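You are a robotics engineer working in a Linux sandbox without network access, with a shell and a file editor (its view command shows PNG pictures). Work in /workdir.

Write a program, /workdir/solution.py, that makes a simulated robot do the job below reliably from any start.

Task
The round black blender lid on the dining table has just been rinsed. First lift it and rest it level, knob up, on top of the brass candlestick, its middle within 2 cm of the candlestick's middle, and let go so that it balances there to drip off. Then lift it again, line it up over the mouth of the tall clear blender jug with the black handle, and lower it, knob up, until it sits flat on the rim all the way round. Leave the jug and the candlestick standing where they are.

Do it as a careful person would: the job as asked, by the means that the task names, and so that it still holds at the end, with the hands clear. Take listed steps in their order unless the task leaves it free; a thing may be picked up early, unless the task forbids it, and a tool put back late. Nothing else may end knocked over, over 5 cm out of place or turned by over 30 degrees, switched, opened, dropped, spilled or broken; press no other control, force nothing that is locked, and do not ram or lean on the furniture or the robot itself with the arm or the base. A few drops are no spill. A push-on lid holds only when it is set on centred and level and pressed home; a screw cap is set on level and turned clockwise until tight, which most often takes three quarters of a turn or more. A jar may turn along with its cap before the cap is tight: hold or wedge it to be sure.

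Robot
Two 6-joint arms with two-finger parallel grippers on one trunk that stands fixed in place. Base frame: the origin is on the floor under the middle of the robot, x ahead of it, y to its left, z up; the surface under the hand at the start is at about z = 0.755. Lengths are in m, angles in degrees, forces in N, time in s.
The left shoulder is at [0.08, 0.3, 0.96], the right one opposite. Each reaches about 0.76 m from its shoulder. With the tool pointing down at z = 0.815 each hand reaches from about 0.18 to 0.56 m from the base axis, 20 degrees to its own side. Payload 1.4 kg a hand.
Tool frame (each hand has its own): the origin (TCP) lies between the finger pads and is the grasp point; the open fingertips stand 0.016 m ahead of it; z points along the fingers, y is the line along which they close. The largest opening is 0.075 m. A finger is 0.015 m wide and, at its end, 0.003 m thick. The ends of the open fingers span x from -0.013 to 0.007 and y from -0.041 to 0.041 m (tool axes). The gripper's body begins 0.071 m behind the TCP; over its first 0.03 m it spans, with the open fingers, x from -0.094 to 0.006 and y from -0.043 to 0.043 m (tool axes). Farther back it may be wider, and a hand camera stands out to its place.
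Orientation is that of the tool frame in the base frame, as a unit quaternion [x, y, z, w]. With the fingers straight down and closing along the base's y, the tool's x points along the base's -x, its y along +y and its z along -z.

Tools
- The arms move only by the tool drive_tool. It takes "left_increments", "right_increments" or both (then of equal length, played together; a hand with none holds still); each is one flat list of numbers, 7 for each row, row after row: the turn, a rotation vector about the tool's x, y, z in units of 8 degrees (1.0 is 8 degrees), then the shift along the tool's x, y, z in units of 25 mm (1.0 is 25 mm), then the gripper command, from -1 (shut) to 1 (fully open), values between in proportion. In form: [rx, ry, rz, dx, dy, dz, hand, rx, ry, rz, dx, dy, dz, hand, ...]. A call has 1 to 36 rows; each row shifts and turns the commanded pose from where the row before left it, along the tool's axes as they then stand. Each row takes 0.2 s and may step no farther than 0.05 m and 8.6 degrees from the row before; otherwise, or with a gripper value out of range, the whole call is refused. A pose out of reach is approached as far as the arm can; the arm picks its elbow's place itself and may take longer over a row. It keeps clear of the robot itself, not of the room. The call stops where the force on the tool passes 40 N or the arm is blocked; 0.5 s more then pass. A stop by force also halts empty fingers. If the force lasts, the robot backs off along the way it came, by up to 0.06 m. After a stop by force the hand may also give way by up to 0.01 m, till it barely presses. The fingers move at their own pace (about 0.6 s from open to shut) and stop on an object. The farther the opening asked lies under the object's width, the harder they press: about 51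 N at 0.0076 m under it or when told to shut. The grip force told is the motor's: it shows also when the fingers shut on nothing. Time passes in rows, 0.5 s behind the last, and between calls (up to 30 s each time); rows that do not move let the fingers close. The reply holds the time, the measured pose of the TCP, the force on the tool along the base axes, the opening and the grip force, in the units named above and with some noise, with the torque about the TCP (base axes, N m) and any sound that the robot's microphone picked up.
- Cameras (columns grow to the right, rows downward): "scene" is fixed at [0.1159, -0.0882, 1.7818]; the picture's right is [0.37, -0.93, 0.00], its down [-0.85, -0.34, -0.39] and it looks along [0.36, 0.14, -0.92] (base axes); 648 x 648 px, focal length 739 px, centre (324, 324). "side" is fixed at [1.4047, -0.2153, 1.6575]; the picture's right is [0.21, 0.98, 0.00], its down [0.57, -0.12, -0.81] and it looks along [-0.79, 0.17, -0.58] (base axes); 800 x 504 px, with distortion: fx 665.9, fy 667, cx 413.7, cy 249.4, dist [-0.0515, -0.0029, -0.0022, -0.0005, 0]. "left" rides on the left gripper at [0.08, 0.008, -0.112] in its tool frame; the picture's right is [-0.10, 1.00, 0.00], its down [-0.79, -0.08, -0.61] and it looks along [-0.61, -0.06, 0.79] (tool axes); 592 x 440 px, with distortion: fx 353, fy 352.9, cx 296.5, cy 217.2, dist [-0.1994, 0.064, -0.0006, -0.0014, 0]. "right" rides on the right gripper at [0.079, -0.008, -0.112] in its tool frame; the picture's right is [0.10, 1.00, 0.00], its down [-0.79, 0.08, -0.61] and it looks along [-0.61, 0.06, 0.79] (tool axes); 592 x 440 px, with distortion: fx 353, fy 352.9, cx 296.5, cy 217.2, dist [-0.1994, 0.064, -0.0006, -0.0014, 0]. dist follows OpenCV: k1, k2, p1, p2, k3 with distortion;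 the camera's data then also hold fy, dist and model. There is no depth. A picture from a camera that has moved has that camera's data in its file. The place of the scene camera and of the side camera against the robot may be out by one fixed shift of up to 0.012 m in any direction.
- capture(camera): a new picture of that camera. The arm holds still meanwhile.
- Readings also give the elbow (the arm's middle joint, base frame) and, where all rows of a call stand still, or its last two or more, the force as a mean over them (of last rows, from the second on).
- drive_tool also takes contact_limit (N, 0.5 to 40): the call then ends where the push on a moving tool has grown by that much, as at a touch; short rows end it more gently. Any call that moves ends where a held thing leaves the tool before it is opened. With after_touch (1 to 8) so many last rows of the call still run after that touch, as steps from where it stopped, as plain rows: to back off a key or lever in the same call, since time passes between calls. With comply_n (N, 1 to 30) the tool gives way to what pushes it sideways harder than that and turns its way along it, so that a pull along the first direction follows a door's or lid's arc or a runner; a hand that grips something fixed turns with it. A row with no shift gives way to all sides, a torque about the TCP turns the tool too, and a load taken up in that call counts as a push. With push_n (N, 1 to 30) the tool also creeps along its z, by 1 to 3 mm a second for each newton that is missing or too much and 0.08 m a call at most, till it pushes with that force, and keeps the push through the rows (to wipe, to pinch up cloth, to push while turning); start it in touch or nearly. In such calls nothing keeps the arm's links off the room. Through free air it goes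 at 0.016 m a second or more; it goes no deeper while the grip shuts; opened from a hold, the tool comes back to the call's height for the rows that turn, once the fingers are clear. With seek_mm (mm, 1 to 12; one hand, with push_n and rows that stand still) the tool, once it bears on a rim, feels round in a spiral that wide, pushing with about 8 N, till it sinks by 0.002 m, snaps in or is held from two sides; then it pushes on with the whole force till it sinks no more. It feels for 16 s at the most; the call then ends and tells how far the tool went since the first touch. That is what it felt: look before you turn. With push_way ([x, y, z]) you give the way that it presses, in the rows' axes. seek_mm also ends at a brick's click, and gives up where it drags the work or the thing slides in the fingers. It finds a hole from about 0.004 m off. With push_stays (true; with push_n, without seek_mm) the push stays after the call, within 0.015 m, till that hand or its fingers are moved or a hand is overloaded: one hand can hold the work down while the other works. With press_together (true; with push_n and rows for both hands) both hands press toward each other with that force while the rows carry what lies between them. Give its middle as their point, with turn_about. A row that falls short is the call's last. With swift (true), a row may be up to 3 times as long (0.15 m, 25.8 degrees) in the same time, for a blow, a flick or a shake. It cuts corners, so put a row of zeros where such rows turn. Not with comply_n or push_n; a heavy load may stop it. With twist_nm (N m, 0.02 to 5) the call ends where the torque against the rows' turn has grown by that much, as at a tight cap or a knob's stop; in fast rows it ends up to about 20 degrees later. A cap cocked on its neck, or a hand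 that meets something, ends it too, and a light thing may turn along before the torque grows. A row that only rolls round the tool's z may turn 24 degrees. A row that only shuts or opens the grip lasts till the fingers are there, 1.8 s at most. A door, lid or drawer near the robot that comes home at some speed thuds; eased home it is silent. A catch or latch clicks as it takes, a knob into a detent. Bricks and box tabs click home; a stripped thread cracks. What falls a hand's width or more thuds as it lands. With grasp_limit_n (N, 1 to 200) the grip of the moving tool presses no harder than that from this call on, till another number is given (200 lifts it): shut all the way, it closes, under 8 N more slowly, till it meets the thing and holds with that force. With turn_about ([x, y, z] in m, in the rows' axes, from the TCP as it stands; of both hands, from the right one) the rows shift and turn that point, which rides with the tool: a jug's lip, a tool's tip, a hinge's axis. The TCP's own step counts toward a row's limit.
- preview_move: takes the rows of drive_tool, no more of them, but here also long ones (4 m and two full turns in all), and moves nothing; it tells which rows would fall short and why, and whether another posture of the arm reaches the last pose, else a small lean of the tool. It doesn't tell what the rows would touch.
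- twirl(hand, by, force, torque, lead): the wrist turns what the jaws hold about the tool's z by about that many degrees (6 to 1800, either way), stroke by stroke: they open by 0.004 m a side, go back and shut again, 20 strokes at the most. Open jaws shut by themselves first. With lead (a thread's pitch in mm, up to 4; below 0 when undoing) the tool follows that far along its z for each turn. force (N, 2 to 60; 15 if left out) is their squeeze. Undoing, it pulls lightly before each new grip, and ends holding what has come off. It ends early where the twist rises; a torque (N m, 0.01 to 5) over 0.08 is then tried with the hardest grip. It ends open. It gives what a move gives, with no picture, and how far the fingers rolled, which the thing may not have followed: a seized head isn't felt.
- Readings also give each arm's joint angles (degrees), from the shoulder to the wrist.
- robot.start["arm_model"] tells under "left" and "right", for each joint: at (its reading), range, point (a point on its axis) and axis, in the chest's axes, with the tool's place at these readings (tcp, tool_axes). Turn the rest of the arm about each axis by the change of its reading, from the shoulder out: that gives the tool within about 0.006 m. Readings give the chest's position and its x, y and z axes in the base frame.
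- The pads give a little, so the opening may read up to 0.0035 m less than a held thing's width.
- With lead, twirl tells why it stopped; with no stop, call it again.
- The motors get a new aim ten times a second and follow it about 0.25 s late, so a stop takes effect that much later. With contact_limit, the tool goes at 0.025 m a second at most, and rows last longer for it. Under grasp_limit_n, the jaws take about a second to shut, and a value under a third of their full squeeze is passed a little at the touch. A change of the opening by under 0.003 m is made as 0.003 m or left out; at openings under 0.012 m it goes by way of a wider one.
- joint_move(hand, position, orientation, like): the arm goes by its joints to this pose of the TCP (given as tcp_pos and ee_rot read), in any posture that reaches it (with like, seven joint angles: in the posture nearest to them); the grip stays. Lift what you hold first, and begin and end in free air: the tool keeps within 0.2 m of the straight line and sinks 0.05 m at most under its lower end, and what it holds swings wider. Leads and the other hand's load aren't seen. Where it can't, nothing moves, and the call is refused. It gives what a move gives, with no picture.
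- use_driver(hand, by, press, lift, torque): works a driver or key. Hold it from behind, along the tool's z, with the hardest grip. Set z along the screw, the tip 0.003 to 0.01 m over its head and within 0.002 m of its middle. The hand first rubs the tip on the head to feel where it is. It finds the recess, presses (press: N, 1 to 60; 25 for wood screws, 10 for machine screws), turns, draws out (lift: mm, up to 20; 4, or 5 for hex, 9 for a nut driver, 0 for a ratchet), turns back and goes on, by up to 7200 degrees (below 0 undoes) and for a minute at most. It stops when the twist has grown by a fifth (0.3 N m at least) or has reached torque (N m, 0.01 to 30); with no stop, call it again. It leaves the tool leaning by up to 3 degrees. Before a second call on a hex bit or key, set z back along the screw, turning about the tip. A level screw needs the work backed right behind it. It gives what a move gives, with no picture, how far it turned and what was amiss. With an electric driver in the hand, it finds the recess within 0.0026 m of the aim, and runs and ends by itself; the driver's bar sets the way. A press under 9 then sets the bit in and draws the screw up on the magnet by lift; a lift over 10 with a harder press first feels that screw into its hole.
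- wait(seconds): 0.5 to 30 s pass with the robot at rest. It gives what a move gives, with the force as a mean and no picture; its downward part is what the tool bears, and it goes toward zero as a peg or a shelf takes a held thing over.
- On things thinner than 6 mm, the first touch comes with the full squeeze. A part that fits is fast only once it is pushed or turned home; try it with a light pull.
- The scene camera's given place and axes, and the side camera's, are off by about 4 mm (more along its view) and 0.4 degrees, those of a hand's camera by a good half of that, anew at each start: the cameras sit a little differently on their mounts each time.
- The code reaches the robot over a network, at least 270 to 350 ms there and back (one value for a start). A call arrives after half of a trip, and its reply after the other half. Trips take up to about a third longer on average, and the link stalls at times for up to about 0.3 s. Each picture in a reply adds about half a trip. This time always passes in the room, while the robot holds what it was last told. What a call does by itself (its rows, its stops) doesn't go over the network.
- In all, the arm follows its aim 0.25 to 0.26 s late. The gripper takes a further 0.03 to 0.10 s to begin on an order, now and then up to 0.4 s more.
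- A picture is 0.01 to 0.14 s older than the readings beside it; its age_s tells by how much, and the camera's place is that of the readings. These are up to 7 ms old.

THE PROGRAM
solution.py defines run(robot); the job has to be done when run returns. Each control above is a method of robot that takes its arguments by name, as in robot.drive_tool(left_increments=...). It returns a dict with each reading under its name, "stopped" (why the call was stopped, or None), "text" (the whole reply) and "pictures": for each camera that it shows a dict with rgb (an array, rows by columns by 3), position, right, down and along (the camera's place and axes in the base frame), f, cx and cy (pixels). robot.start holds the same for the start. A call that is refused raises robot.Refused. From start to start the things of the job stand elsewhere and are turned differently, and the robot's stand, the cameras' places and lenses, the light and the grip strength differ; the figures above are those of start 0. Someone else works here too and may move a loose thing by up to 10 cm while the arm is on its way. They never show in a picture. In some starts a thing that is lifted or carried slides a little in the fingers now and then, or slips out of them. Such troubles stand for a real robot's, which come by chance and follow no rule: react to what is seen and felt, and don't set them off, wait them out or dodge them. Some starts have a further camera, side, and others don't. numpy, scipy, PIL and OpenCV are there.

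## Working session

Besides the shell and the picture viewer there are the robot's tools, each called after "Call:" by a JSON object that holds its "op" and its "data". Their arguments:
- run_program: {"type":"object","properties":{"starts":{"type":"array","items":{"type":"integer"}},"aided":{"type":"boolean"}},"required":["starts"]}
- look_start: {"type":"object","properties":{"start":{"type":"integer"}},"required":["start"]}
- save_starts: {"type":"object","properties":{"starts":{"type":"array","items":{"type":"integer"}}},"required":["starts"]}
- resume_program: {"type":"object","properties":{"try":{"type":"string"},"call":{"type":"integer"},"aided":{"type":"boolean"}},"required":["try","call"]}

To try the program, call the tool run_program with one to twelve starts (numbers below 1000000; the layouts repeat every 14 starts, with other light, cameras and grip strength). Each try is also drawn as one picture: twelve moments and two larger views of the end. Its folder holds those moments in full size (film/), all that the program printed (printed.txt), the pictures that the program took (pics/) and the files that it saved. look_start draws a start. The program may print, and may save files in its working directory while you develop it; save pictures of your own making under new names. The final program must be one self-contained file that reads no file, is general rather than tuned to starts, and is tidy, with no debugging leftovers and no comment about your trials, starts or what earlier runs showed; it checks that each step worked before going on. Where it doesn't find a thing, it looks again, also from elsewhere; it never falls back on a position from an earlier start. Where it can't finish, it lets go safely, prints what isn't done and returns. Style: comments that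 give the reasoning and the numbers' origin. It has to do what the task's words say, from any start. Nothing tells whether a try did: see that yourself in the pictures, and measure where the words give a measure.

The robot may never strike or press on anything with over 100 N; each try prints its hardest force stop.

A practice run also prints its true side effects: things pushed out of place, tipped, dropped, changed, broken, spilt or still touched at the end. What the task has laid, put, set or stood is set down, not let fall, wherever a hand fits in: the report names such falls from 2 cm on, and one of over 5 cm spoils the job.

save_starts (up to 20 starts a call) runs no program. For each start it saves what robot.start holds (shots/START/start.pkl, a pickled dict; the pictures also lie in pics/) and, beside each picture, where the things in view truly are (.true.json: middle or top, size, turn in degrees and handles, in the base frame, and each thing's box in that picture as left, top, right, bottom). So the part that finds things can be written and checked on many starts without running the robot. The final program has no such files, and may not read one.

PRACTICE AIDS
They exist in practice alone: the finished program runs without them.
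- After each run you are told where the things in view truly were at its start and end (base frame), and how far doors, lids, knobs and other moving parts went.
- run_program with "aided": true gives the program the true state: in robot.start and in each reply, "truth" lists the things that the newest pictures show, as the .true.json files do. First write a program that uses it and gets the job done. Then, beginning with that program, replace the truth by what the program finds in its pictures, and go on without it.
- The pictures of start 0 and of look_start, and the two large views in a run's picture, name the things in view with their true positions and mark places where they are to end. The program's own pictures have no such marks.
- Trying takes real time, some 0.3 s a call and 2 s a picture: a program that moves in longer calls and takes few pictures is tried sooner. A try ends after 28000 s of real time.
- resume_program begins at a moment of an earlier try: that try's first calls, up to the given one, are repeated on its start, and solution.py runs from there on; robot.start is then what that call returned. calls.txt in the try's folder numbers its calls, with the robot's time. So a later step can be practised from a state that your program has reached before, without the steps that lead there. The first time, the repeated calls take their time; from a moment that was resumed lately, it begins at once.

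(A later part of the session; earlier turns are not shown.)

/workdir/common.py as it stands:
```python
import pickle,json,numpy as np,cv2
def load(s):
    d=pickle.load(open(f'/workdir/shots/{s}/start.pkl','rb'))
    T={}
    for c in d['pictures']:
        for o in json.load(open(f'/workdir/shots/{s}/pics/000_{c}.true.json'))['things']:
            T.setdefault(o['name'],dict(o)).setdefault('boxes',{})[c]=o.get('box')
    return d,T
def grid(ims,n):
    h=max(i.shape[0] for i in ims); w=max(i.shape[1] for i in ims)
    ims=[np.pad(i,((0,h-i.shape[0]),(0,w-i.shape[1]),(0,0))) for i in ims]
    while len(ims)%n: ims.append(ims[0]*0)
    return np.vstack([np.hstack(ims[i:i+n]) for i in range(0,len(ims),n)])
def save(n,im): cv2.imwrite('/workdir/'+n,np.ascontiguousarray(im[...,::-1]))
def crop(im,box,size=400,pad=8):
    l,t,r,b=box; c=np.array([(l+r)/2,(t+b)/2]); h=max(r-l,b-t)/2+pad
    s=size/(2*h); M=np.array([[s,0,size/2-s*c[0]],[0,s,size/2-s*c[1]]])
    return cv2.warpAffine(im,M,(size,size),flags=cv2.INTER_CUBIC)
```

View /workdir/m0.png

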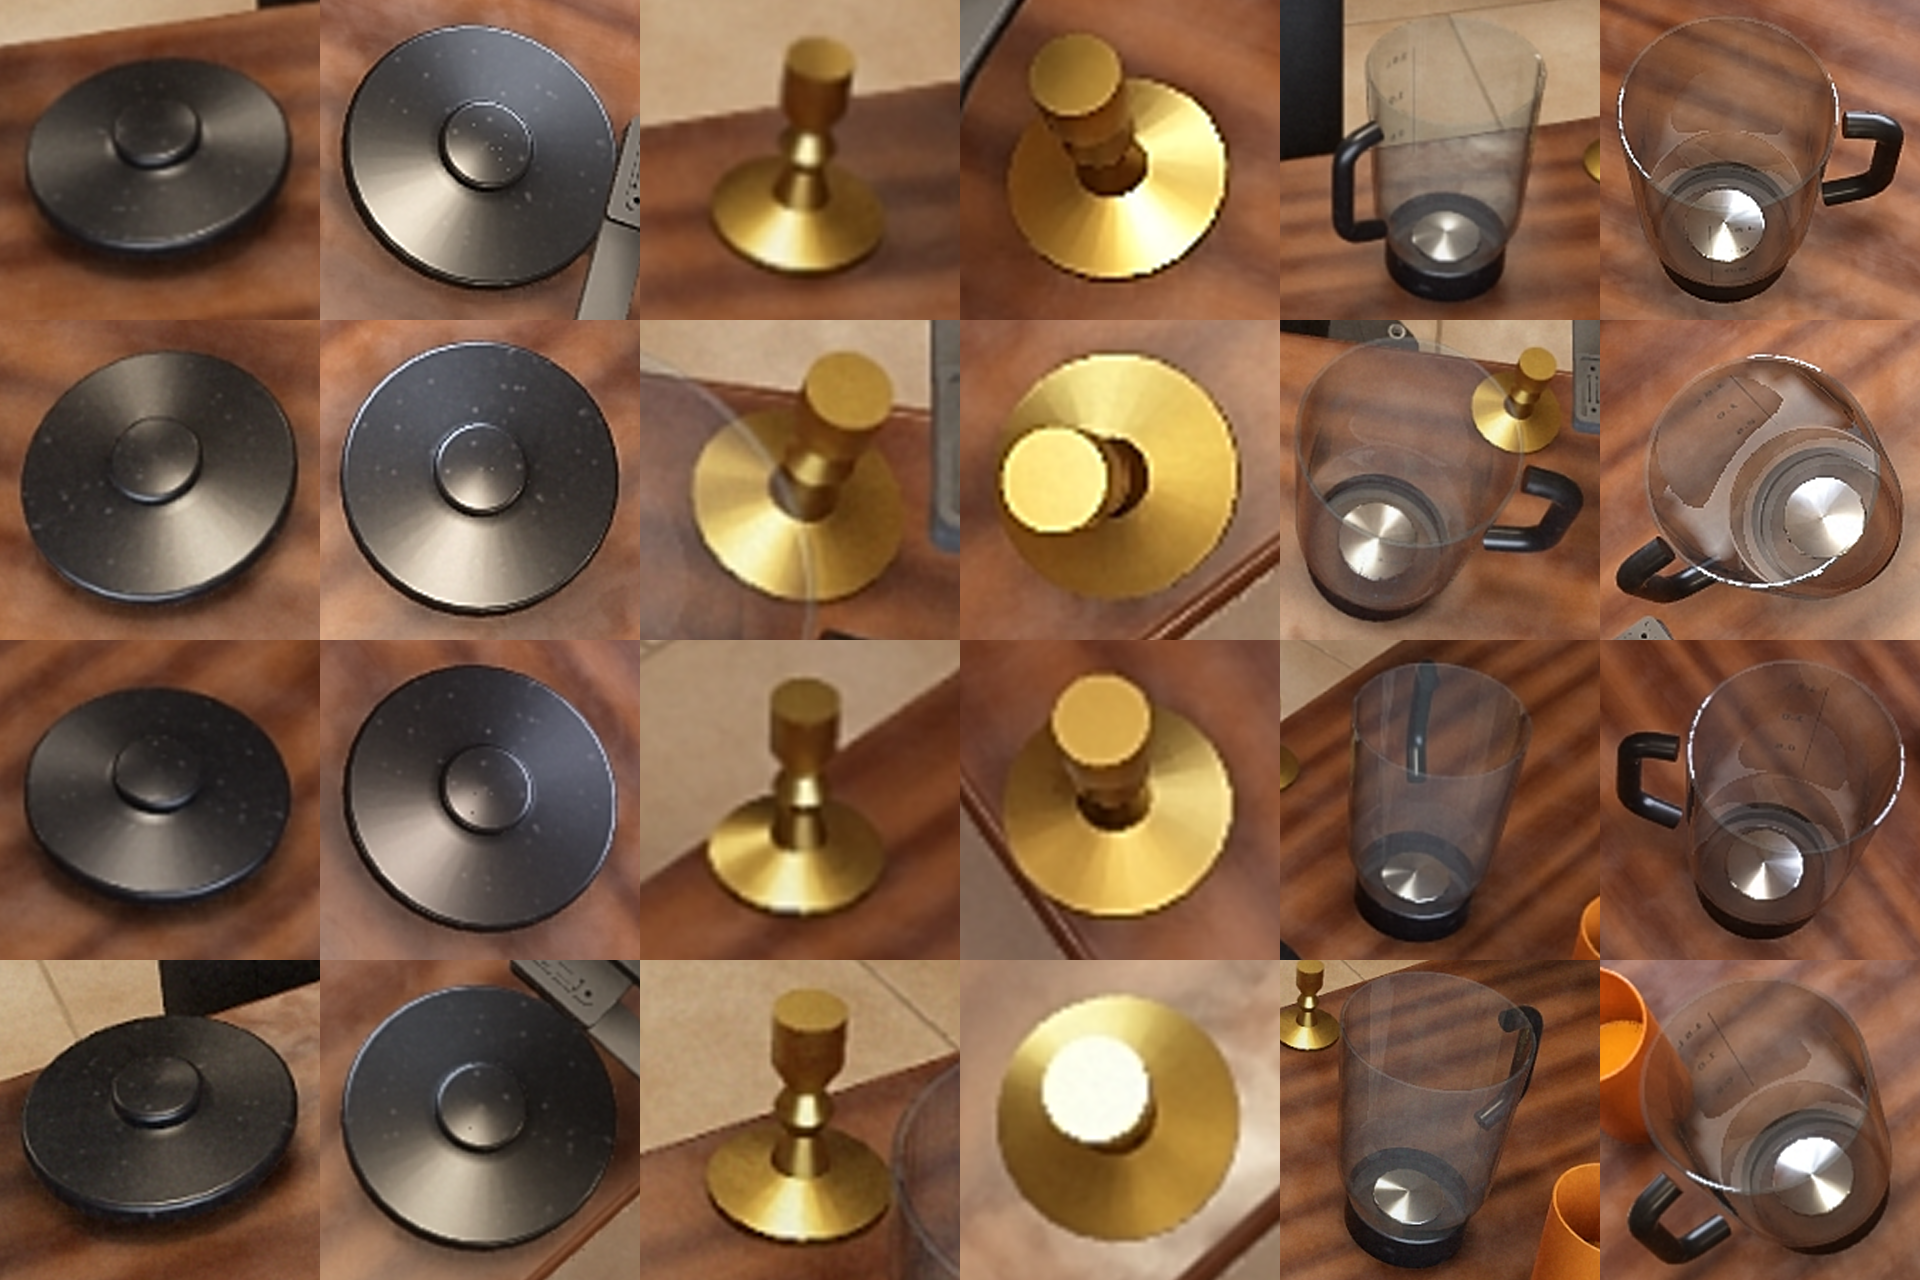

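View /workdir/m1.png

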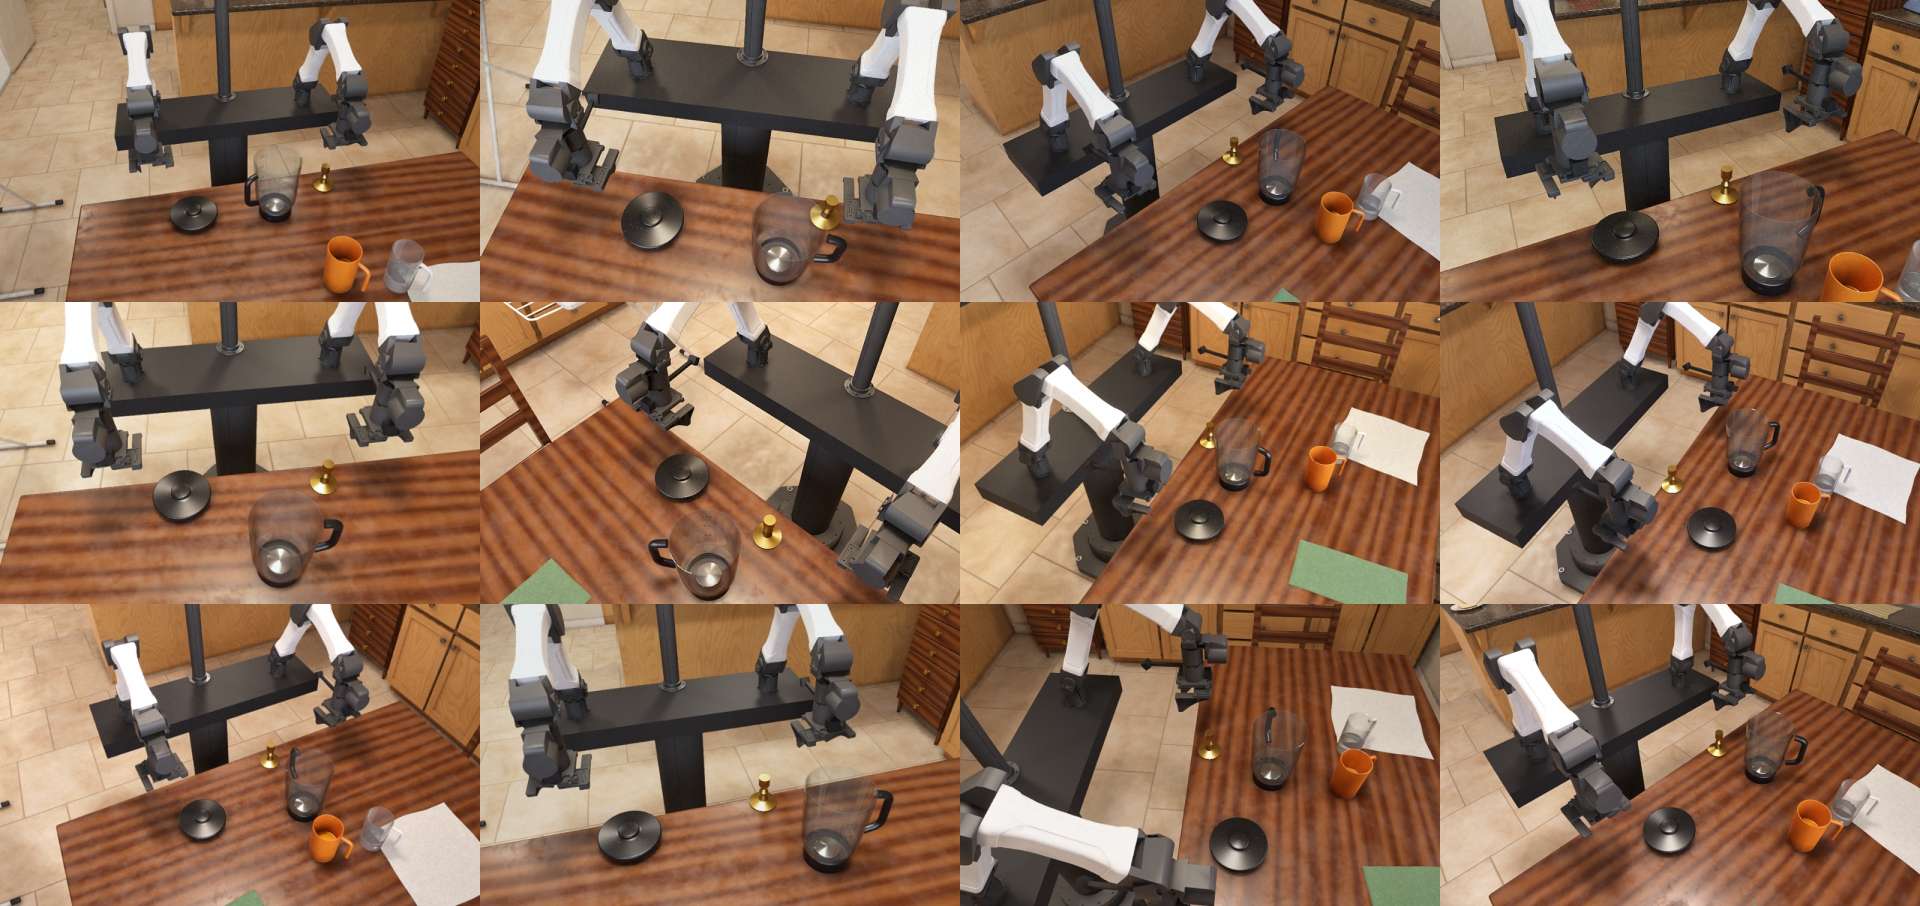

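```bash
cd /workdir; cat > kin.py <<'E'
import numpy as np
from scipy.spatial.transform import Rotation as Rot
from scipy.optimize import least_squares
class Arm:
    def __init__(s,start,hand):
        m=start['arm_model'][hand]; s.m=m
        s.idx=[i for i,r in enumerate(m['range']) if r[1]>r[0]]
        s.at=np.array(m['at'])[s.idx]; s.rng=np.array(m['range'])[s.idx]
        s.pt=np.array(m['point'])[s.idx]+start['chest position']; s.ax=np.array(m['axis'])[s.idx]
        s.ax/=np.linalg.norm(s.ax,axis=1)[:,None]
        s.p=np.array(m['tcp'])+start['chest position']; s.R=np.array(m['tool_axes']).T
    def fk(s,q):
        p=s.p.copy();R=s.R.copy()
        for i in range(5,-1,-1):
            r=Rot.from_rotvec(s.ax[i]*np.radians(q[i]-s.at[i])).as_matrix()
            p=s.pt[i]+r@(p-s.pt[i]);R=r@R
        return p,R
    def ik(s,p,R,q0=None):
        def f(q):
            a,B=s.fk(q); return np.r_[(a-p)*1000,np.degrees(Rot.from_matrix(B@R.T).as_rotvec())*3]
        r=least_squares(f,np.clip(s.at if q0 is None else q0,s.rng[:,0]+.1,s.rng[:,1]-.1),bounds=(s.rng[:,0],s.rng[:,1]))
        return r.x,np.linalg.norm(r.fun)
def orient(yaw,tilt,roll=0):
    D=np.diag([-1.,1,-1])
    return Rot.from_euler('ZY',[yaw,-tilt],degrees=True).as_matrix()@D@Rot.from_euler('z',roll,degrees=True).as_matrix()
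E
python3 -c "
from common import *; from kin import *
d,T=load(0); A=Arm(d,'right')
for z in [0.79,0.83,0.875,0.93,0.99,1.04]:
  out=[]
  for t in [0,10,20,30,40,50,60]:
    best=None;q=None;lo=None
    for r in np.arange(0.25,0.8,0.01):
        q,e=A.ik(np.array([0.06+r,-0.3,z]),orient(0,t),q)
        if e<1:
            best=r;qb=q
            if lo is None: lo=r
    out.append('%d:%.2f-%.2f'%(t,lo,best))
  print(z,out,qb.round())
for s in range(14):
    d,T=load(s); J=T['blender jug']; a=np.radians(J['yaw']); jc=np.array(J['centre'][:2])-0.025*np.array([np.cos(a),np.sin(a)])
    P=[np.array(T['blender lid']['centre'][:2]),np.array(T['brass candlestick']['centre'][:2]),jc]
    print(s,'R',[round(float(np.hypot(*(p-[0.06,-0.3]))),3) for p in P],'L',[round(float(np.hypot(*(p-[0.06,0.3]))),3) for p in P],'c-j',np.hypot(*(P[1]-P[2])).round(3),'l-j',np.hypot(*(P[0]-P[2])).round(3),jc.round(3))
"
```

```text
0.79 ['0:0.25-0.48', '10:0.25-0.53', '20:0.25-0.57', '30:0.25-0.61', '40:0.25-0.65', '50:0.26-0.69', '60:0.29-0.72'] [ 0. 86. 24. 10. 90. -0.]
0.83 ['0:0.25-0.48', '10:0.25-0.52', '20:0.25-0.56', '30:0.25-0.61', '40:0.25-0.65', '50:0.25-0.69', '60:0.29-0.72'] [ 0. 83. 23. 15. 90. -0.]
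0.875 ['0:0.25-0.46', '10:0.25-0.51', '20:0.25-0.55', '30:0.25-0.59', '40:0.25-0.64', '50:0.25-0.68', '60:0.25-0.71'] [ 0. 73. 33. 15. 90. -0.]
0.93 ['0:0.25-0.43', '10:0.25-0.48', '20:0.25-0.53', '30:0.25-0.57', '40:0.25-0.62', '50:0.25-0.66', '60:0.25-0.70'] [ 0. 67. 31. 22. 90. -0.]
0.99 ['0:0.25-0.37', '10:0.25-0.44', '20:0.25-0.50', '30:0.25-0.54', '40:0.25-0.59', '50:0.25-0.64', '60:0.25-0.68'] [ 0. 60. 32. 29. 90. -0.]Traceback (most recent call last):
  File "<string>", line 13, in <module>
    out.append('%d:%.2f-%.2f'%(t,lo,best))
               ~~~~~~~~~~~~~~^~~~~~~~~~~~
TypeError: must be real number, not NoneType
```

```bash
cd /workdir; python3 -c "
from common import *; from kin import *
d,T=load(0); A=Arm(d,'right')
for z in [0.99,1.02,1.05]:
  out=[]
  for t in [30,40,45,50,55,60,70]:
    best=0;q=None;lo=0
    for r in np.arange(0.35,0.8,0.01):
        q,e=A.ik(np.array([0.06+r,-0.3,z]),orient(0,t),q)
        if e<1:
            best=r;qb=q
            if not lo: lo=r
    out.append('%d:%.2f-%.2f'%(t,lo,best))
  print(z,out,qb.round())
for s in range(14):
    d,T=load(s); J=T['blender jug']; a=np.radians(J['yaw']); jc=np.array(J['centre'][:2])-0.025*np.array([np.cos(a),np.sin(a)])
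    P=[np.array(T['blender lid']['centre'][:2]),np.array(T['brass candlestick']['centre'][:2]),jc]
    print(s,'R',[round(float(np.hypot(*(p-[0.06,-0.3]))),3) for p in P],'L',[round(float(np.hypot(*(p-[0.06,0.3]))),3) for p in P],'c-j',np.hypot(*(P[1]-P[2])).round(3),'l-j',np.hypot(*(P[0]-P[2])).round(3),jc.round(3))
"
```

```text
0.99 ['30:0.35-0.54', '40:0.35-0.59', '45:0.35-0.62', '50:0.35-0.64', '55:0.35-0.66', '60:0.35-0.68', '70:0.35-0.72'] [ 0. 66. 27. 17. 90. -0.]
1.02 ['30:0.35-0.53', '40:0.35-0.58', '45:0.35-0.60', '50:0.35-0.63', '55:0.35-0.65', '60:0.35-0.67', '70:0.35-0.71'] [ 0. 63. 26. 21. 90. -0.]
1.05 ['30:0.35-0.50', '40:0.35-0.56', '45:0.35-0.58', '50:0.35-0.61', '55:0.35-0.63', '60:0.35-0.66', '70:0.35-0.70'] [ 0. 63. 19. 28. 90. -0.]
0 R [0.465, 0.679, 0.599] L [0.67, 0.4, 0.537] c-j 0.21 l-j 0.253 [0.54  0.058]
1 R [0.419, 0.622, 0.625] L [0.617, 0.326, 0.483] c-j 0.168 l-j 0.307 [0.512 0.131]
2 R [0.571, 0.569, 0.7] L [0.661, 0.393, 0.595] c-j 0.208 l-j 0.209 [0.625 0.113]
3 R [0.414, 0.514, 0.693] L [0.662, 0.447, 0.696] c-j 0.26 l-j 0.31 [ 0.686 -0.003]
4 R [0.403, 0.628, 0.682] L [0.606, 0.396, 0.645] c-j 0.261 l-j 0.298 [0.651 0.041]
5 R [0.431, 0.543, 0.664] L [0.661, 0.462, 0.631] c-j 0.177 l-j 0.288 [0.633 0.035]
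6 R [0.502, 0.571, 0.602] L [0.705, 0.408, 0.601] c-j 0.199 l-j 0.207 [0.581 0.001]
7 R [0.578, 0.463, 0.718] L [0.682, 0.467, 0.545] c-j 0.256 l-j 0.291 [0.592 0.182]
8 R [0.472, 0.51, 0.68] L [0.703, 0.396, 0.604] c-j 0.23 l-j 0.322 [0.623 0.081]
9 R [0.451, 0.604, 0.801] L [0.654, 0.425, 0.599] c-j 0.213 l-j 0.451 [0.656 0.235]
10 R [0.56, 0.666, 0.746] L [0.658, 0.434, 0.634] c-j 0.204 l-j 0.244 [0.67  0.128]
11 R [0.471, 0.592, 0.714] L [0.632, 0.322, 0.489] c-j 0.176 l-j 0.375 [0.543 0.225]
12 R [0.59, 0.56, 0.745] L [0.689, 0.422, 0.616] c-j 0.221 l-j 0.254 [0.656 0.146]
13 R [0.534, 0.624, 0.734] L [0.682, 0.37, 0.559] c-j 0.19 l-j 0.34 [0.608 0.188]
```

```bash
cd /workdir; cat > devhead.py <<'E'
import numpy as np, pickle, cv2, time
from scipy.spatial.transform import Rotation as Rot
np.set_printoptions(precision=4,suppress=True,linewidth=200)
def orient(yaw,tilt,roll=0):
    return Rot.from_euler('ZY',[yaw,-tilt],degrees=True).as_matrix()@np.diag([-1.,1,-1])@Rot.from_euler('z',roll,degrees=True).as_matrix()
SH={'left':np.array([0.06,0.3]),'right':np.array([0.06,-0.3])}
def yaw_to(h,p):
    d=np.asarray(p)[:2]-SH[h]; return np.degrees(np.arctan2(d[1],d[0]))
class Dev:
    def __init__(s,robot):
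        s.r=robot; s.last=robot.start; s.log=[('start',robot.start)]; s.grip={'left':1,'right':1}
        s.cmd={h:s.pose(h) for h in SH}; s.truth={}
        s.tr(robot.start)
    def tr(s,r):
        t=r.get('truth')
        if t:
            for o in (t['things'] if isinstance(t,dict) and 'things' in t else t):
                if isinstance(o,dict): s.truth[o['name']]=o
    def pose(s,h): return np.array(s.last[h+'_tcp_pos']),Rot.from_quat(s.last[h+'_ee_rot']).as_matrix()
    def note(s,tag,r):
        if 'left_tcp_pos' in r or 'right_tcp_pos' in r: s.last={**s.last,**r}
        s.log.append((tag,r)); s.tr(r); return r
    def cap(s,c,tag=''):
        return s.note('cap '+c+' '+tag,s.r.capture(camera=c))
    def move(s,h,p=None,R=None,g=None,step=0.03,hold=0,tag='',**kw):
        p0,R0=s.cmd[h]
        p=p0 if p is None else np.array(p,float); R=R0 if R is None else R
        if g is not None: s.grip[h]=g
        rv=Rot.from_matrix(R0.T@R).as_rotvec()
        n=int(max(1,np.ceil(np.linalg.norm(p-p0)/step),np.ceil(np.degrees(np.linalg.norm(rv))/6)))
        rows=[];Rc=R0
        for i in range(n):
            rows+=list(np.degrees(rv)/n/8)+list(Rc.T@(p-p0)/n/0.025)+[s.grip[h]]
            Rc=Rc@Rot.from_rotvec(rv/n).as_matrix()
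        rows+=([0]*6+[s.grip[h]])*hold
        r=s.note('move '+h+' '+tag,s.r.drive_tool(**{h+'_increments':[float(v) for v in rows]},**kw))
        s.cmd[h]=(p,R); a,B=s.pose(h)
        print(tag,h,'t',r['time_s'],'cmd',p,'err mm',((a-p)*1000).round(1),'rot',np.degrees(Rot.from_matrix(B@R.T).as_rotvec()).round(1),'F',r[h+'_ft_force'],'w',r[h+'_grip_width'],r[h+'_finger_force'],r['stopped'],list(r['pictures']))
        return r
    def dump(s): pickle.dump(s.log,open('log.pkl','wb'))
E
cat devhead.py > solution.py; cat >> solution.py <<'E'
def run(robot):
    D=Dev(robot)
    print(robot.start['truth'])
    L=np.array(D.truth['blender lid']['centre'])
    y=yaw_to('right',L)
    p,R=D.cmd['right']
    r=D.move('right',p+[0,0,0.05],tag='up'); print(r['text'])
    r=D.move('right',tag='still')
    r=D.move('right',tag='still')
    R=orient(y,50); z=R[:,2]
    K=np.array([L[0],L[1],0.794])
    r=D.move('right',K+[0,0,0.10]-0.05*z,R,tag='above')
    r=D.move('right',tag='still')
    r=D.cap('scene'); print(r['text']); print(list(r))
    D.cap('side')
    r=D.move('right',K+[0,0,0.04],tag='above2')
    D.cap('side');D.cap('scene');D.cap('right')
    r=robot.preview_move(right_increments=[0,0,0,0,0,16,1]); print(r)
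    r=robot.wait(seconds=1); print(r['text'])
    D.dump()
E
```

```text
(no output)
```

Call:
{"op": "run_program", "data": {"starts": [3], "aided": true}}

```text
start 3: the program ran to its end; ended at 14 s after 13 calls; force stops 0; side effects: none; picture: runs/002_start3/film.png
truly, at the start (base frame, m): blender lid middle [0.467, -0.222, 0.774], turned -90.0 degrees; brass candlestick middle [0.433, 0.054, 0.797], turned 163.0 degrees; blender jug middle [0.685, 0.022, 0.858], turned 93.0 degrees
truly, at the end (base frame, m): blender lid middle [0.467, -0.222, 0.774], turned -90.0 degrees; brass candlestick middle [0.433, 0.054, 0.797], turned 163.0 degrees; blender jug middle [0.685, 0.022, 0.858], turned 93.0 degrees
 the tool's z of: [120.0, -120.0]
chest position: [0.0, 0.0001, 0.9601]
chest axes: [[1.0, 0.0, 0.0], [0.0, 1.0, 0.0], [0.0, 0.0, 1.0]]
still right t 2.1 cmd [ 0.3963 -0.3027  0.9346] err mm [-1.9 -1.  -4.2] rot [-0.   0.9 -0.1] F [-0.7, 0.5, -1.8] w 0.075 0.0 None []
still right t 3.3 cmd [ 0.3963 -0.3027  0.9346] err mm [-1.8 -1.  -4.1] rot [-0.   0.9 -0.1] F [-0.5, 0.4, -2.3] w 0.075 0.1 None []
above right t 5.9 cmd [ 0.4294 -0.2292  0.9261] err mm [-0.1 -0.3 -1.5] rot [ 0.4  0.5 -0. ] F [3.7, -0.1, 1.1] w 0.075 0.1 None []
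still right t 7.0 cmd [ 0.4294 -0.2292  0.9261] err mm [-0.2 -0.2 -1.6] rot [ 0.4  0.5 -0. ] F [3.3, -0.4, 0.5] w 0.075 0.0 None []
taken
['stopped', 'text', 'taken', 'truth', 'pictures']
above2 right t 9.6 cmd [ 0.467 -0.222  0.834] err mm [-2.2  0.4  3.4] rot [ 0.4 -0.   0.1] F [-2.1, -0.3, 2.0] w 0.075 0.1 None []
{'stopped': None, 'text': 'right hand would fall short: row 1 (row 1: the arm is stretched; short by 0.067 m and 0.0 degrees; no clear posture reaches the last pose from here)', 'right hand would fall short': 'row 1 (row 1: the arm is stretched; short by 0.067 m and 0.0 degrees; no clear posture reaches the last pose from here)', 'truth': [{'name': 'blender lid', 'centre': [0.467, -0.222, 0.774], 'size': [0.148, 0.144, 0.039], 'yaw': -90.0, 'tilt': 0, 'foot_top_z': [0.755, 0.794], 'handles': [[0.467, -0.222, 0.788]]}, {'name': 'brass candlestick', 'centre': [0.433, 0.054, 0.797], 'size': [0.072, 0.072, 0.085], 'yaw': 163.0, 'tilt': 0, 'foot_top_z': [0.755, 0.84]}, {'name': 'blender jug', 'centre': [0.685, 0.022, 0.858], 'size': [0.19, 0.136, 0.205], 'yaw': 93.0, 'tilt': 0, 'foot_top_z': [0.755, 0.96], 'handles': [[0.68, 0.105, 0.882]]}], 'pictures': {}}
time_s: 13.4
left_tcp_pos: [0.3976, 0.3021, 0.8853]
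left_ee_rot: [0.0, 1.0, 0.0, 0.001]
left_ft_force: [0.4, -0.4, 0.1]
left_mean force: [-0.13, 0.11, -0.04]
left_ft_torque: [-0.02, 0.02, -0.01]
left_grip_width: 0.075
left_finger_force: 0.1
left_joint angles: [-0.3, 26.8, 0.0, 93.1, 60.0, 90.0, -0.3]
left_elbow: [0.1991, 0.301, 1.1961]
right_tcp_pos: [0.4647, -0.2216, 0.8373]
right_ee_rot: [-0.085, 0.902, 0.043, 0.421]
right_ft_force: [-1.0, -1.1, 2.0]
right_mean force: [-1.14, -0.7, 1.89]
right_ft_torque: [0.0, 0.08, 0.01]
right_grip_width: 0.075
right_finger_force: 0.0
right_joint angles: [10.9, 15.3, 0.0, 137.1, -22.4, 89.8, 0.2]
right_elbow: [0.1482, -0.2831, 1.215]
chest position: [0.0, 0.0001, 0.9601]
chest axes: [[1.0, 0.0, 0.0], [0.0, 1.0, 0.0], [0.0, 0.0, 1.0]]
```

```bash
cd /workdir; ls runs/002_start3 runs/002_start3/*/; cat runs/002_start3/calls.txt | cut -c1-200; sed -n 2,32p runs/002_start3/printed.txt; python3 -c "
from common import *
L=pickle.load(open('runs/002_start3/log.pkl','rb'))
ims=[p['rgb'] for t,r in L[-4:] for c,p in r['pictures'].items()]
save('m0.png',grid(ims,3))
"
```

```text
runs/002_start3:
calls.txt
film
film.png
log.pkl
pics
printed.txt
solution.py

runs/002_start3/film/:
00_0s.png
01_0s.png
02_6s.png
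03_6s.png
04_6s.png
05_7s.png
06_7s.png
07_10s.png
08_10s.png
09_10s.png
10_14s.png
11_14s.png

runs/002_start3/pics/:
000_left.json
000_left.png
000_right.json
000_right.png
000_scene.json
000_scene.png
000_side.json
000_side.png
007_scene.json
007_scene.png
008_side.json
008_side.png
010_side.json
010_side.png
011_scene.json
011_scene.png
012_right.json
012_right.png
1 1.1 s drive_tool
2 2.1 s drive_tool
3 3.3 s drive_tool
4 5.9 s drive_tool
5 7.0 s drive_tool
6 7.3 s capture
7 7.8 s capture
8 9.6 s drive_tool
9 10.0 s capture
10 10.5 s capture
11 11.0 s capture
12 11.6 s preview_move
13 13.4 s wait
up right t 1.1 cmd [ 0.3963 -0.3027  0.9346] err mm [-2.2 -1.3 -4.4] rot [-0.   0.9 -0.2] F [0.0, 0.1, -2.7] w 0.075 0.2 None []
time_s: 1.1
left_tcp_pos: [0.3976, 0.3021, 0.8853]
left_ee_rot: [0.0, 1.0, 0.0, 0.001]
left_ft_force: [0.5, 0.1, 0.6]
left_ft_torque: [-0.02, 0.01, -0.04]
left_grip_width: 0.075
left_finger_force: 0.0
left_joint angles: [-0.3, 26.8, 0.0, 93.1, 60.0, 90.0, -0.3]
left_elbow: [0.1991, 0.301, 1.1961]
right_tcp_pos: [0.3941, -0.304, 0.9302]
right_ee_rot: [0.002, 1.0, -0.003, -0.009]
right_ft_force: [0.0, 0.1, -2.7]
right_ft_torque: [0.0, -0.01, -0.01]
right_grip_width: 0.075
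right_finger_force: 0.2
right_joint angles: [-0.5, 25.1, 0.0, 85.4, 70.6, 90.3, -0.3]
right_elbow: [0.1921, -0.3011, 1.199]
right joints allow a turn about the tool's z of: [120.0, -120.0]
chest position: [0.0, 0.0001, 0.9601]
chest axes: [[1.0, 0.0, 0.0], [0.0, 1.0, 0.0], [0.0, 0.0, 1.0]]
still right t 2.1 cmd [ 0.3963 -0.3027  0.9346] err mm [-1.9 -1.  -4.2] rot [-0.   0.9 -0.1] F [-0.7, 0.5, -1.8] w 0.075 0.0 None []
still right t 3.3 cmd [ 0.3963 -0.3027  0.9346] err mm [-1.8 -1.  -4.1] rot [-0.   0.9 -0.1] F [-0.5, 0.4, -2.3] w 0.075 0.1 None []
above right t 5.9 cmd [ 0.4294 -0.2292  0.9261] err mm [-0.1 -0.3 -1.5] rot [ 0.4  0.5 -0. ] F [3.7, -0.1, 1.1] w 0.075 0.1 None []
still right t 7.0 cmd [ 0.4294 -0.2292  0.9261] err mm [-0.2 -0.2 -1.6] rot [ 0.4  0.5 -0. ] F [3.3, -0.4, 0.5] w 0.075 0.0 None []
taken
['stopped', 'text', 'taken', 'truth', 'pictures']
above2 right t 9.6 cmd [ 0.467 -0.222  0.834] err mm [-2.2  0.4  3.4] rot [ 0.4 -0.   0.1] F [-2.1, -0.3, 2.0] w 0.075 0.1 None []
{'stopped': None, 'text': 'right hand would fall short: row 1 (row 1: the arm is stretched; short by 0.067 m and 0.0 degrees; no clear posture reaches the last pose from here)', 'right hand would fall short': 'row 1 (row 1: the arm is stretched; short by 0.067 m and 0.0 degrees; no clear posture reaches the last pose from here)', 'truth': [{'name': 'blender lid', 'centre': [0.467, -0.222, 0.774], 'size': [0.148, 0.144, 0.039], 'yaw': -90.0, 'tilt': 0, 'foot_top_z': [0.755, 0.794], 'handles': [[0.467, -0.222, 0.788]]}, {'name': 'brass candlestick', 'centre': [0.433, 0.054, 0.797], 'size': [0.072, 0.072, 0.085], 'yaw': 163.0, 'tilt': 0, 'foot_top_z': [0.755, 0.84]}, {'name': 'blender jug', 'centre': [0.685, 0.022, 0.858], 'size': [0.19, 0.136, 0.205], 'yaw': 93.0, 'tilt': 0, 'foot_top_z':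 [0.755, 0.96], 'handles': [[0.68, 0.105, 0.882]]}], 'pictures': {}}
time_s: 13.4
left_tcp_pos: [0.3976, 0.3021, 0.8853]
```

View /workdir/m0.png

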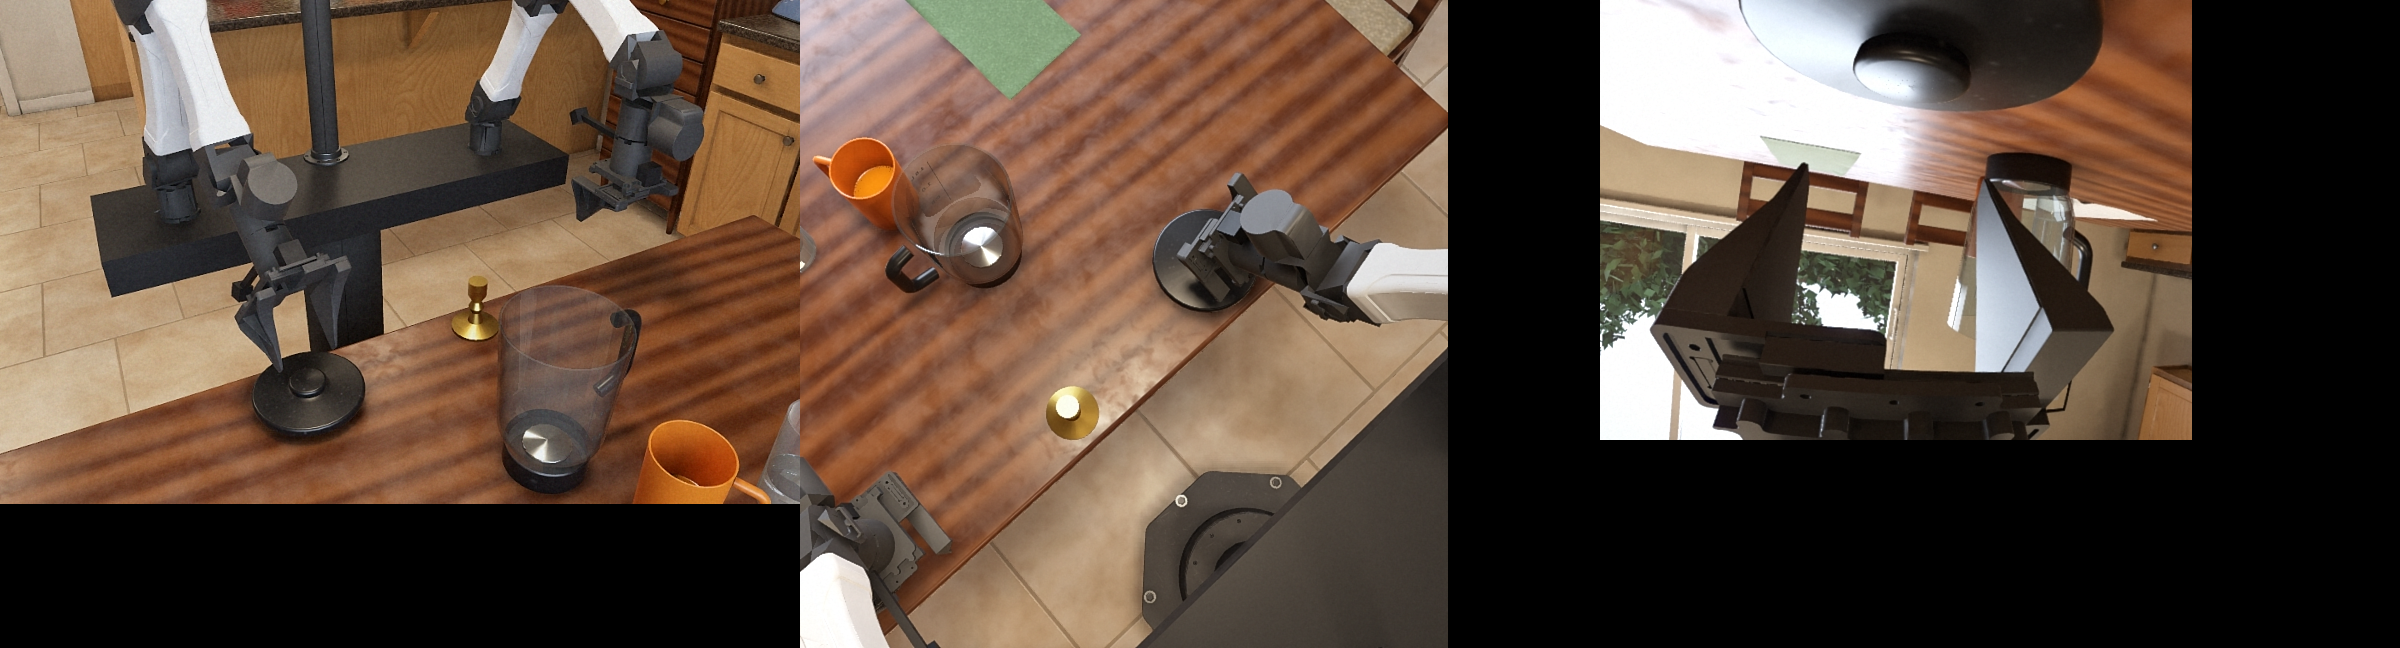

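```bash
cd /workdir; cat >> devhead.py <<'E'
def look_pose(h,target,dist,elev,yaw):
    """tool pose so that camera looks at target"""
    R=orient(yaw,90-elev-37.6)
    al=R@np.array([-0.61,0.06 if h=='right' else -0.06,0.79])
    cam=np.array(target)-dist*al
    return cam-R@np.array([0.08,-0.008 if h=='right' else 0.008,-0.112]),R
E
cat devhead.py > solution.py; cat >> solution.py <<'E'
def run(robot):
    D=Dev(robot)
    L=np.array(D.truth['blender lid']['centre'])
    C=np.array(D.truth['brass candlestick']['centre'])
    y=yaw_to('right',L)
    R=orient(y,50); z=R[:,2]; fw=np.array([np.cos(np.radians(y)),np.sin(np.radians(y)),0])
    K=np.array([L[0],L[1],0.794])
    D.move('right',K+[0,0,0.10]-0.05*z,R,tag='above')
    # left camera looks at the candlestick
    for el,dist,yw in [(50,0.27,-40),(25,0.24,-40),(8,0.22,-40)]:
        p,RL=look_pose('left',C+[0,0,0.02],dist,el,yw)
        D.move('left',p,RL,tag='look'); D.cap('left','cand')
    D.move('left',p+[0,0,0.08],tag='up')
    D.move('right',K+[0,0,0.02],tag='above2'); D.cap('right')
    D.move('right',K+[0,0,0.005]-0.003*fw,tag='above3'); D.cap('right')
    D.move('right',K+[0,0,-0.002]-0.003*fw,tag='above4'); D.cap('right');D.cap('side')
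    r=D.move('right',g=-1,hold=2,tag='close'); D.cap('right')
    D.move('right',K+[0,0,0.03],tag='lift'); D.cap('right'); print(D.truth['blender lid'])
    P=np.array([0.52,-0.12,0.99])
    D.move('right',P,orient(yaw_to('right',P),50),tag='lift'); D.cap('right'); D.cap('side'); D.cap('scene'); print(D.truth['blender lid'])
    for el,dist,yw in [(20,0.27,-45),(0,0.27,-45),(-20,0.27,-45)]:
        p,RL=look_pose('left',P+[0,0,-0.0],dist,el,yw)
        D.move('left',p,RL,tag='look'); D.cap('left','lid')
    D.dump()
E
```

```text
(no output)
```

Call:
{"op": "run_program", "data": {"starts": [3], "aided": true}}

```text
start 3: the program ran to its end; ended at 32 s after 29 calls; force stops 0; side effects: blender lid is still touched; picture: runs/003_start3/film.png
truly, at the start (base frame, m): blender lid middle [0.467, -0.222, 0.774], turned -90.0 degrees; brass candlestick middle [0.433, 0.054, 0.797], turned 163.0 degrees; blender jug middle [0.685, 0.022, 0.858], turned 93.0 degrees
truly, at the end (base frame, m): blender lid middle [0.516, -0.122, 0.962], turned -80.0 degrees; brass candlestick middle [0.433, 0.054, 0.797], turned 163.0 degrees; blender jug middle [0.685, 0.022, 0.858], turned 93.0 degrees; juice jug middle [0.847, 0.06, 0.82], turned 30.0 degrees
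above right t 2.5 cmd [ 0.4294 -0.2292  0.9261] err mm [ 0.7 -1.3 -1.9] rot [ 0.3  0.9 -0.2] F [1.8, -1.0, -0.9] w 0.075 0.2 None []
look left t 4.8 cmd [0.3702 0.1174 0.9147] err mm [1.6 1.1 0.1] rot [-0.3 -0.1  0.5] F [1.8, -0.2, -0.1] w 0.075 0.0 None []
look left t 7.2 cmd [0.3646 0.1198 0.8553] err mm [-0.3 -0.6 -2.5] rot [0.1 0.3 0. ] F [4.7, -3.0, -0.9] w 0.075 0.1 None []
look left t 9.2 cmd [0.3736 0.1107 0.8232] err mm [ 3.6 -1.4  5.4] rot [-0.  -0.8 -0.3] F [0.8, -1.2, 2.7] w 0.075 0.0 None []
up left t 11.2 cmd [0.3736 0.1107 0.9032] err mm [-1.6  1.9 -6.1] rot [ 0.6  0.6 -0.2] F [-1.8, 0.3, -4.1] w 0.075 0.1 None []
above2 right t 12.9 cmd [ 0.467 -0.222  0.814] err mm [-2.3 -0.3  3.1] rot [ 0.3  0.1 -0.1] F [-2.2, -0.4, 1.5] w 0.075 0.0 None []
above3 right t 14.4 cmd [ 0.4641 -0.2226  0.799 ] err mm [0.9 0.4 4.8] rot [ 0.3 -0.1 -0.1] F [0.1, -1.5, 2.3] w 0.075 0.0 None []
above4 right t 15.9 cmd [ 0.4641 -0.2226  0.792 ] err mm [1.4 0.3 3.9] rot [ 0.3 -0.  -0.1] F [0.4, 0.1, 3.8] w 0.075 0.2 None []
close right t 18.8 cmd [ 0.4641 -0.2226  0.792 ] err mm [1.3 1.  4.1] rot [ 0.1 -0.4 -0.2] F [-0.3, -0.3, 2.3] w 0.0499 55.1 None []
lift right t 20.5 cmd [ 0.467 -0.222  0.824] err mm [ -7.2  -0.8 -10.3] rot [-0.2  1.8 -0.1] F [0.3, -1.0, -5.5] w 0.0499 55.0 None []
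{'name': 'blender lid', 'centre': [0.46, -0.224, 0.792], 'size': [0.148, 0.144, 0.039], 'yaw': -90.0, 'tilt': 2, 'foot_top_z': [0.769, 0.814], 'handles': [[0.461, -0.224, 0.805]]}
lift right t 23.4 cmd [ 0.52 -0.12  0.99] err mm [-3.8 -3.8 -6.4] rot [-0.4  1.3 -0.6] F [-7.4, -2.9, -3.8] w 0.0499 54.8 None []
{'name': 'blender lid', 'centre': [0.516, -0.122, 0.962], 'size': [0.148, 0.144, 0.039], 'yaw': -80.0, 'tilt': 2, 'foot_top_z': [0.94, 0.984], 'handles': [[0.516, -0.122, 0.975]]}
look left t 27.1 cmd [ 0.4368 -0.0253  1.0301] err mm [0.6 1.7 2.5] rot [-0.3 -0.6  0.1] F [-8.1, 7.7, -6.5] w 0.075 0.2 None []
look left t 29.4 cmd [ 0.4325 -0.0209  0.9847] err mm [ 0.1 -1.1 -4.3] rot [ 0.6  0.3 -0. ] F [6.1, -3.8, 1.9] w 0.075 0.0 None []
look left t 31.6 cmd [ 0.4394 -0.0278  0.9399] err mm [ 0.2 -1.3  6.3] rot [ 0.1 -0.5  0. ] F [-1.1, -0.9, 3.4] w 0.075 0.0 None []
```

```bash
cd /workdir; cat >> common.py <<'E'
def logpics(run):
    L=pickle.load(open(f'/workdir/runs/{run}/log.pkl','rb'))
    return [(t,c,p,r) for t,r in L for c,p in r['pictures'].items()]
E
python3 -c "
from common import *
P=logpics('003_start3')[4:]
ims=[p['rgb'][::-1,::-1] for t,c,p,r in P if c in('left','right')]
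print(len(ims))
save('m0.png',grid(ims,3))
"
```

```text
12
```

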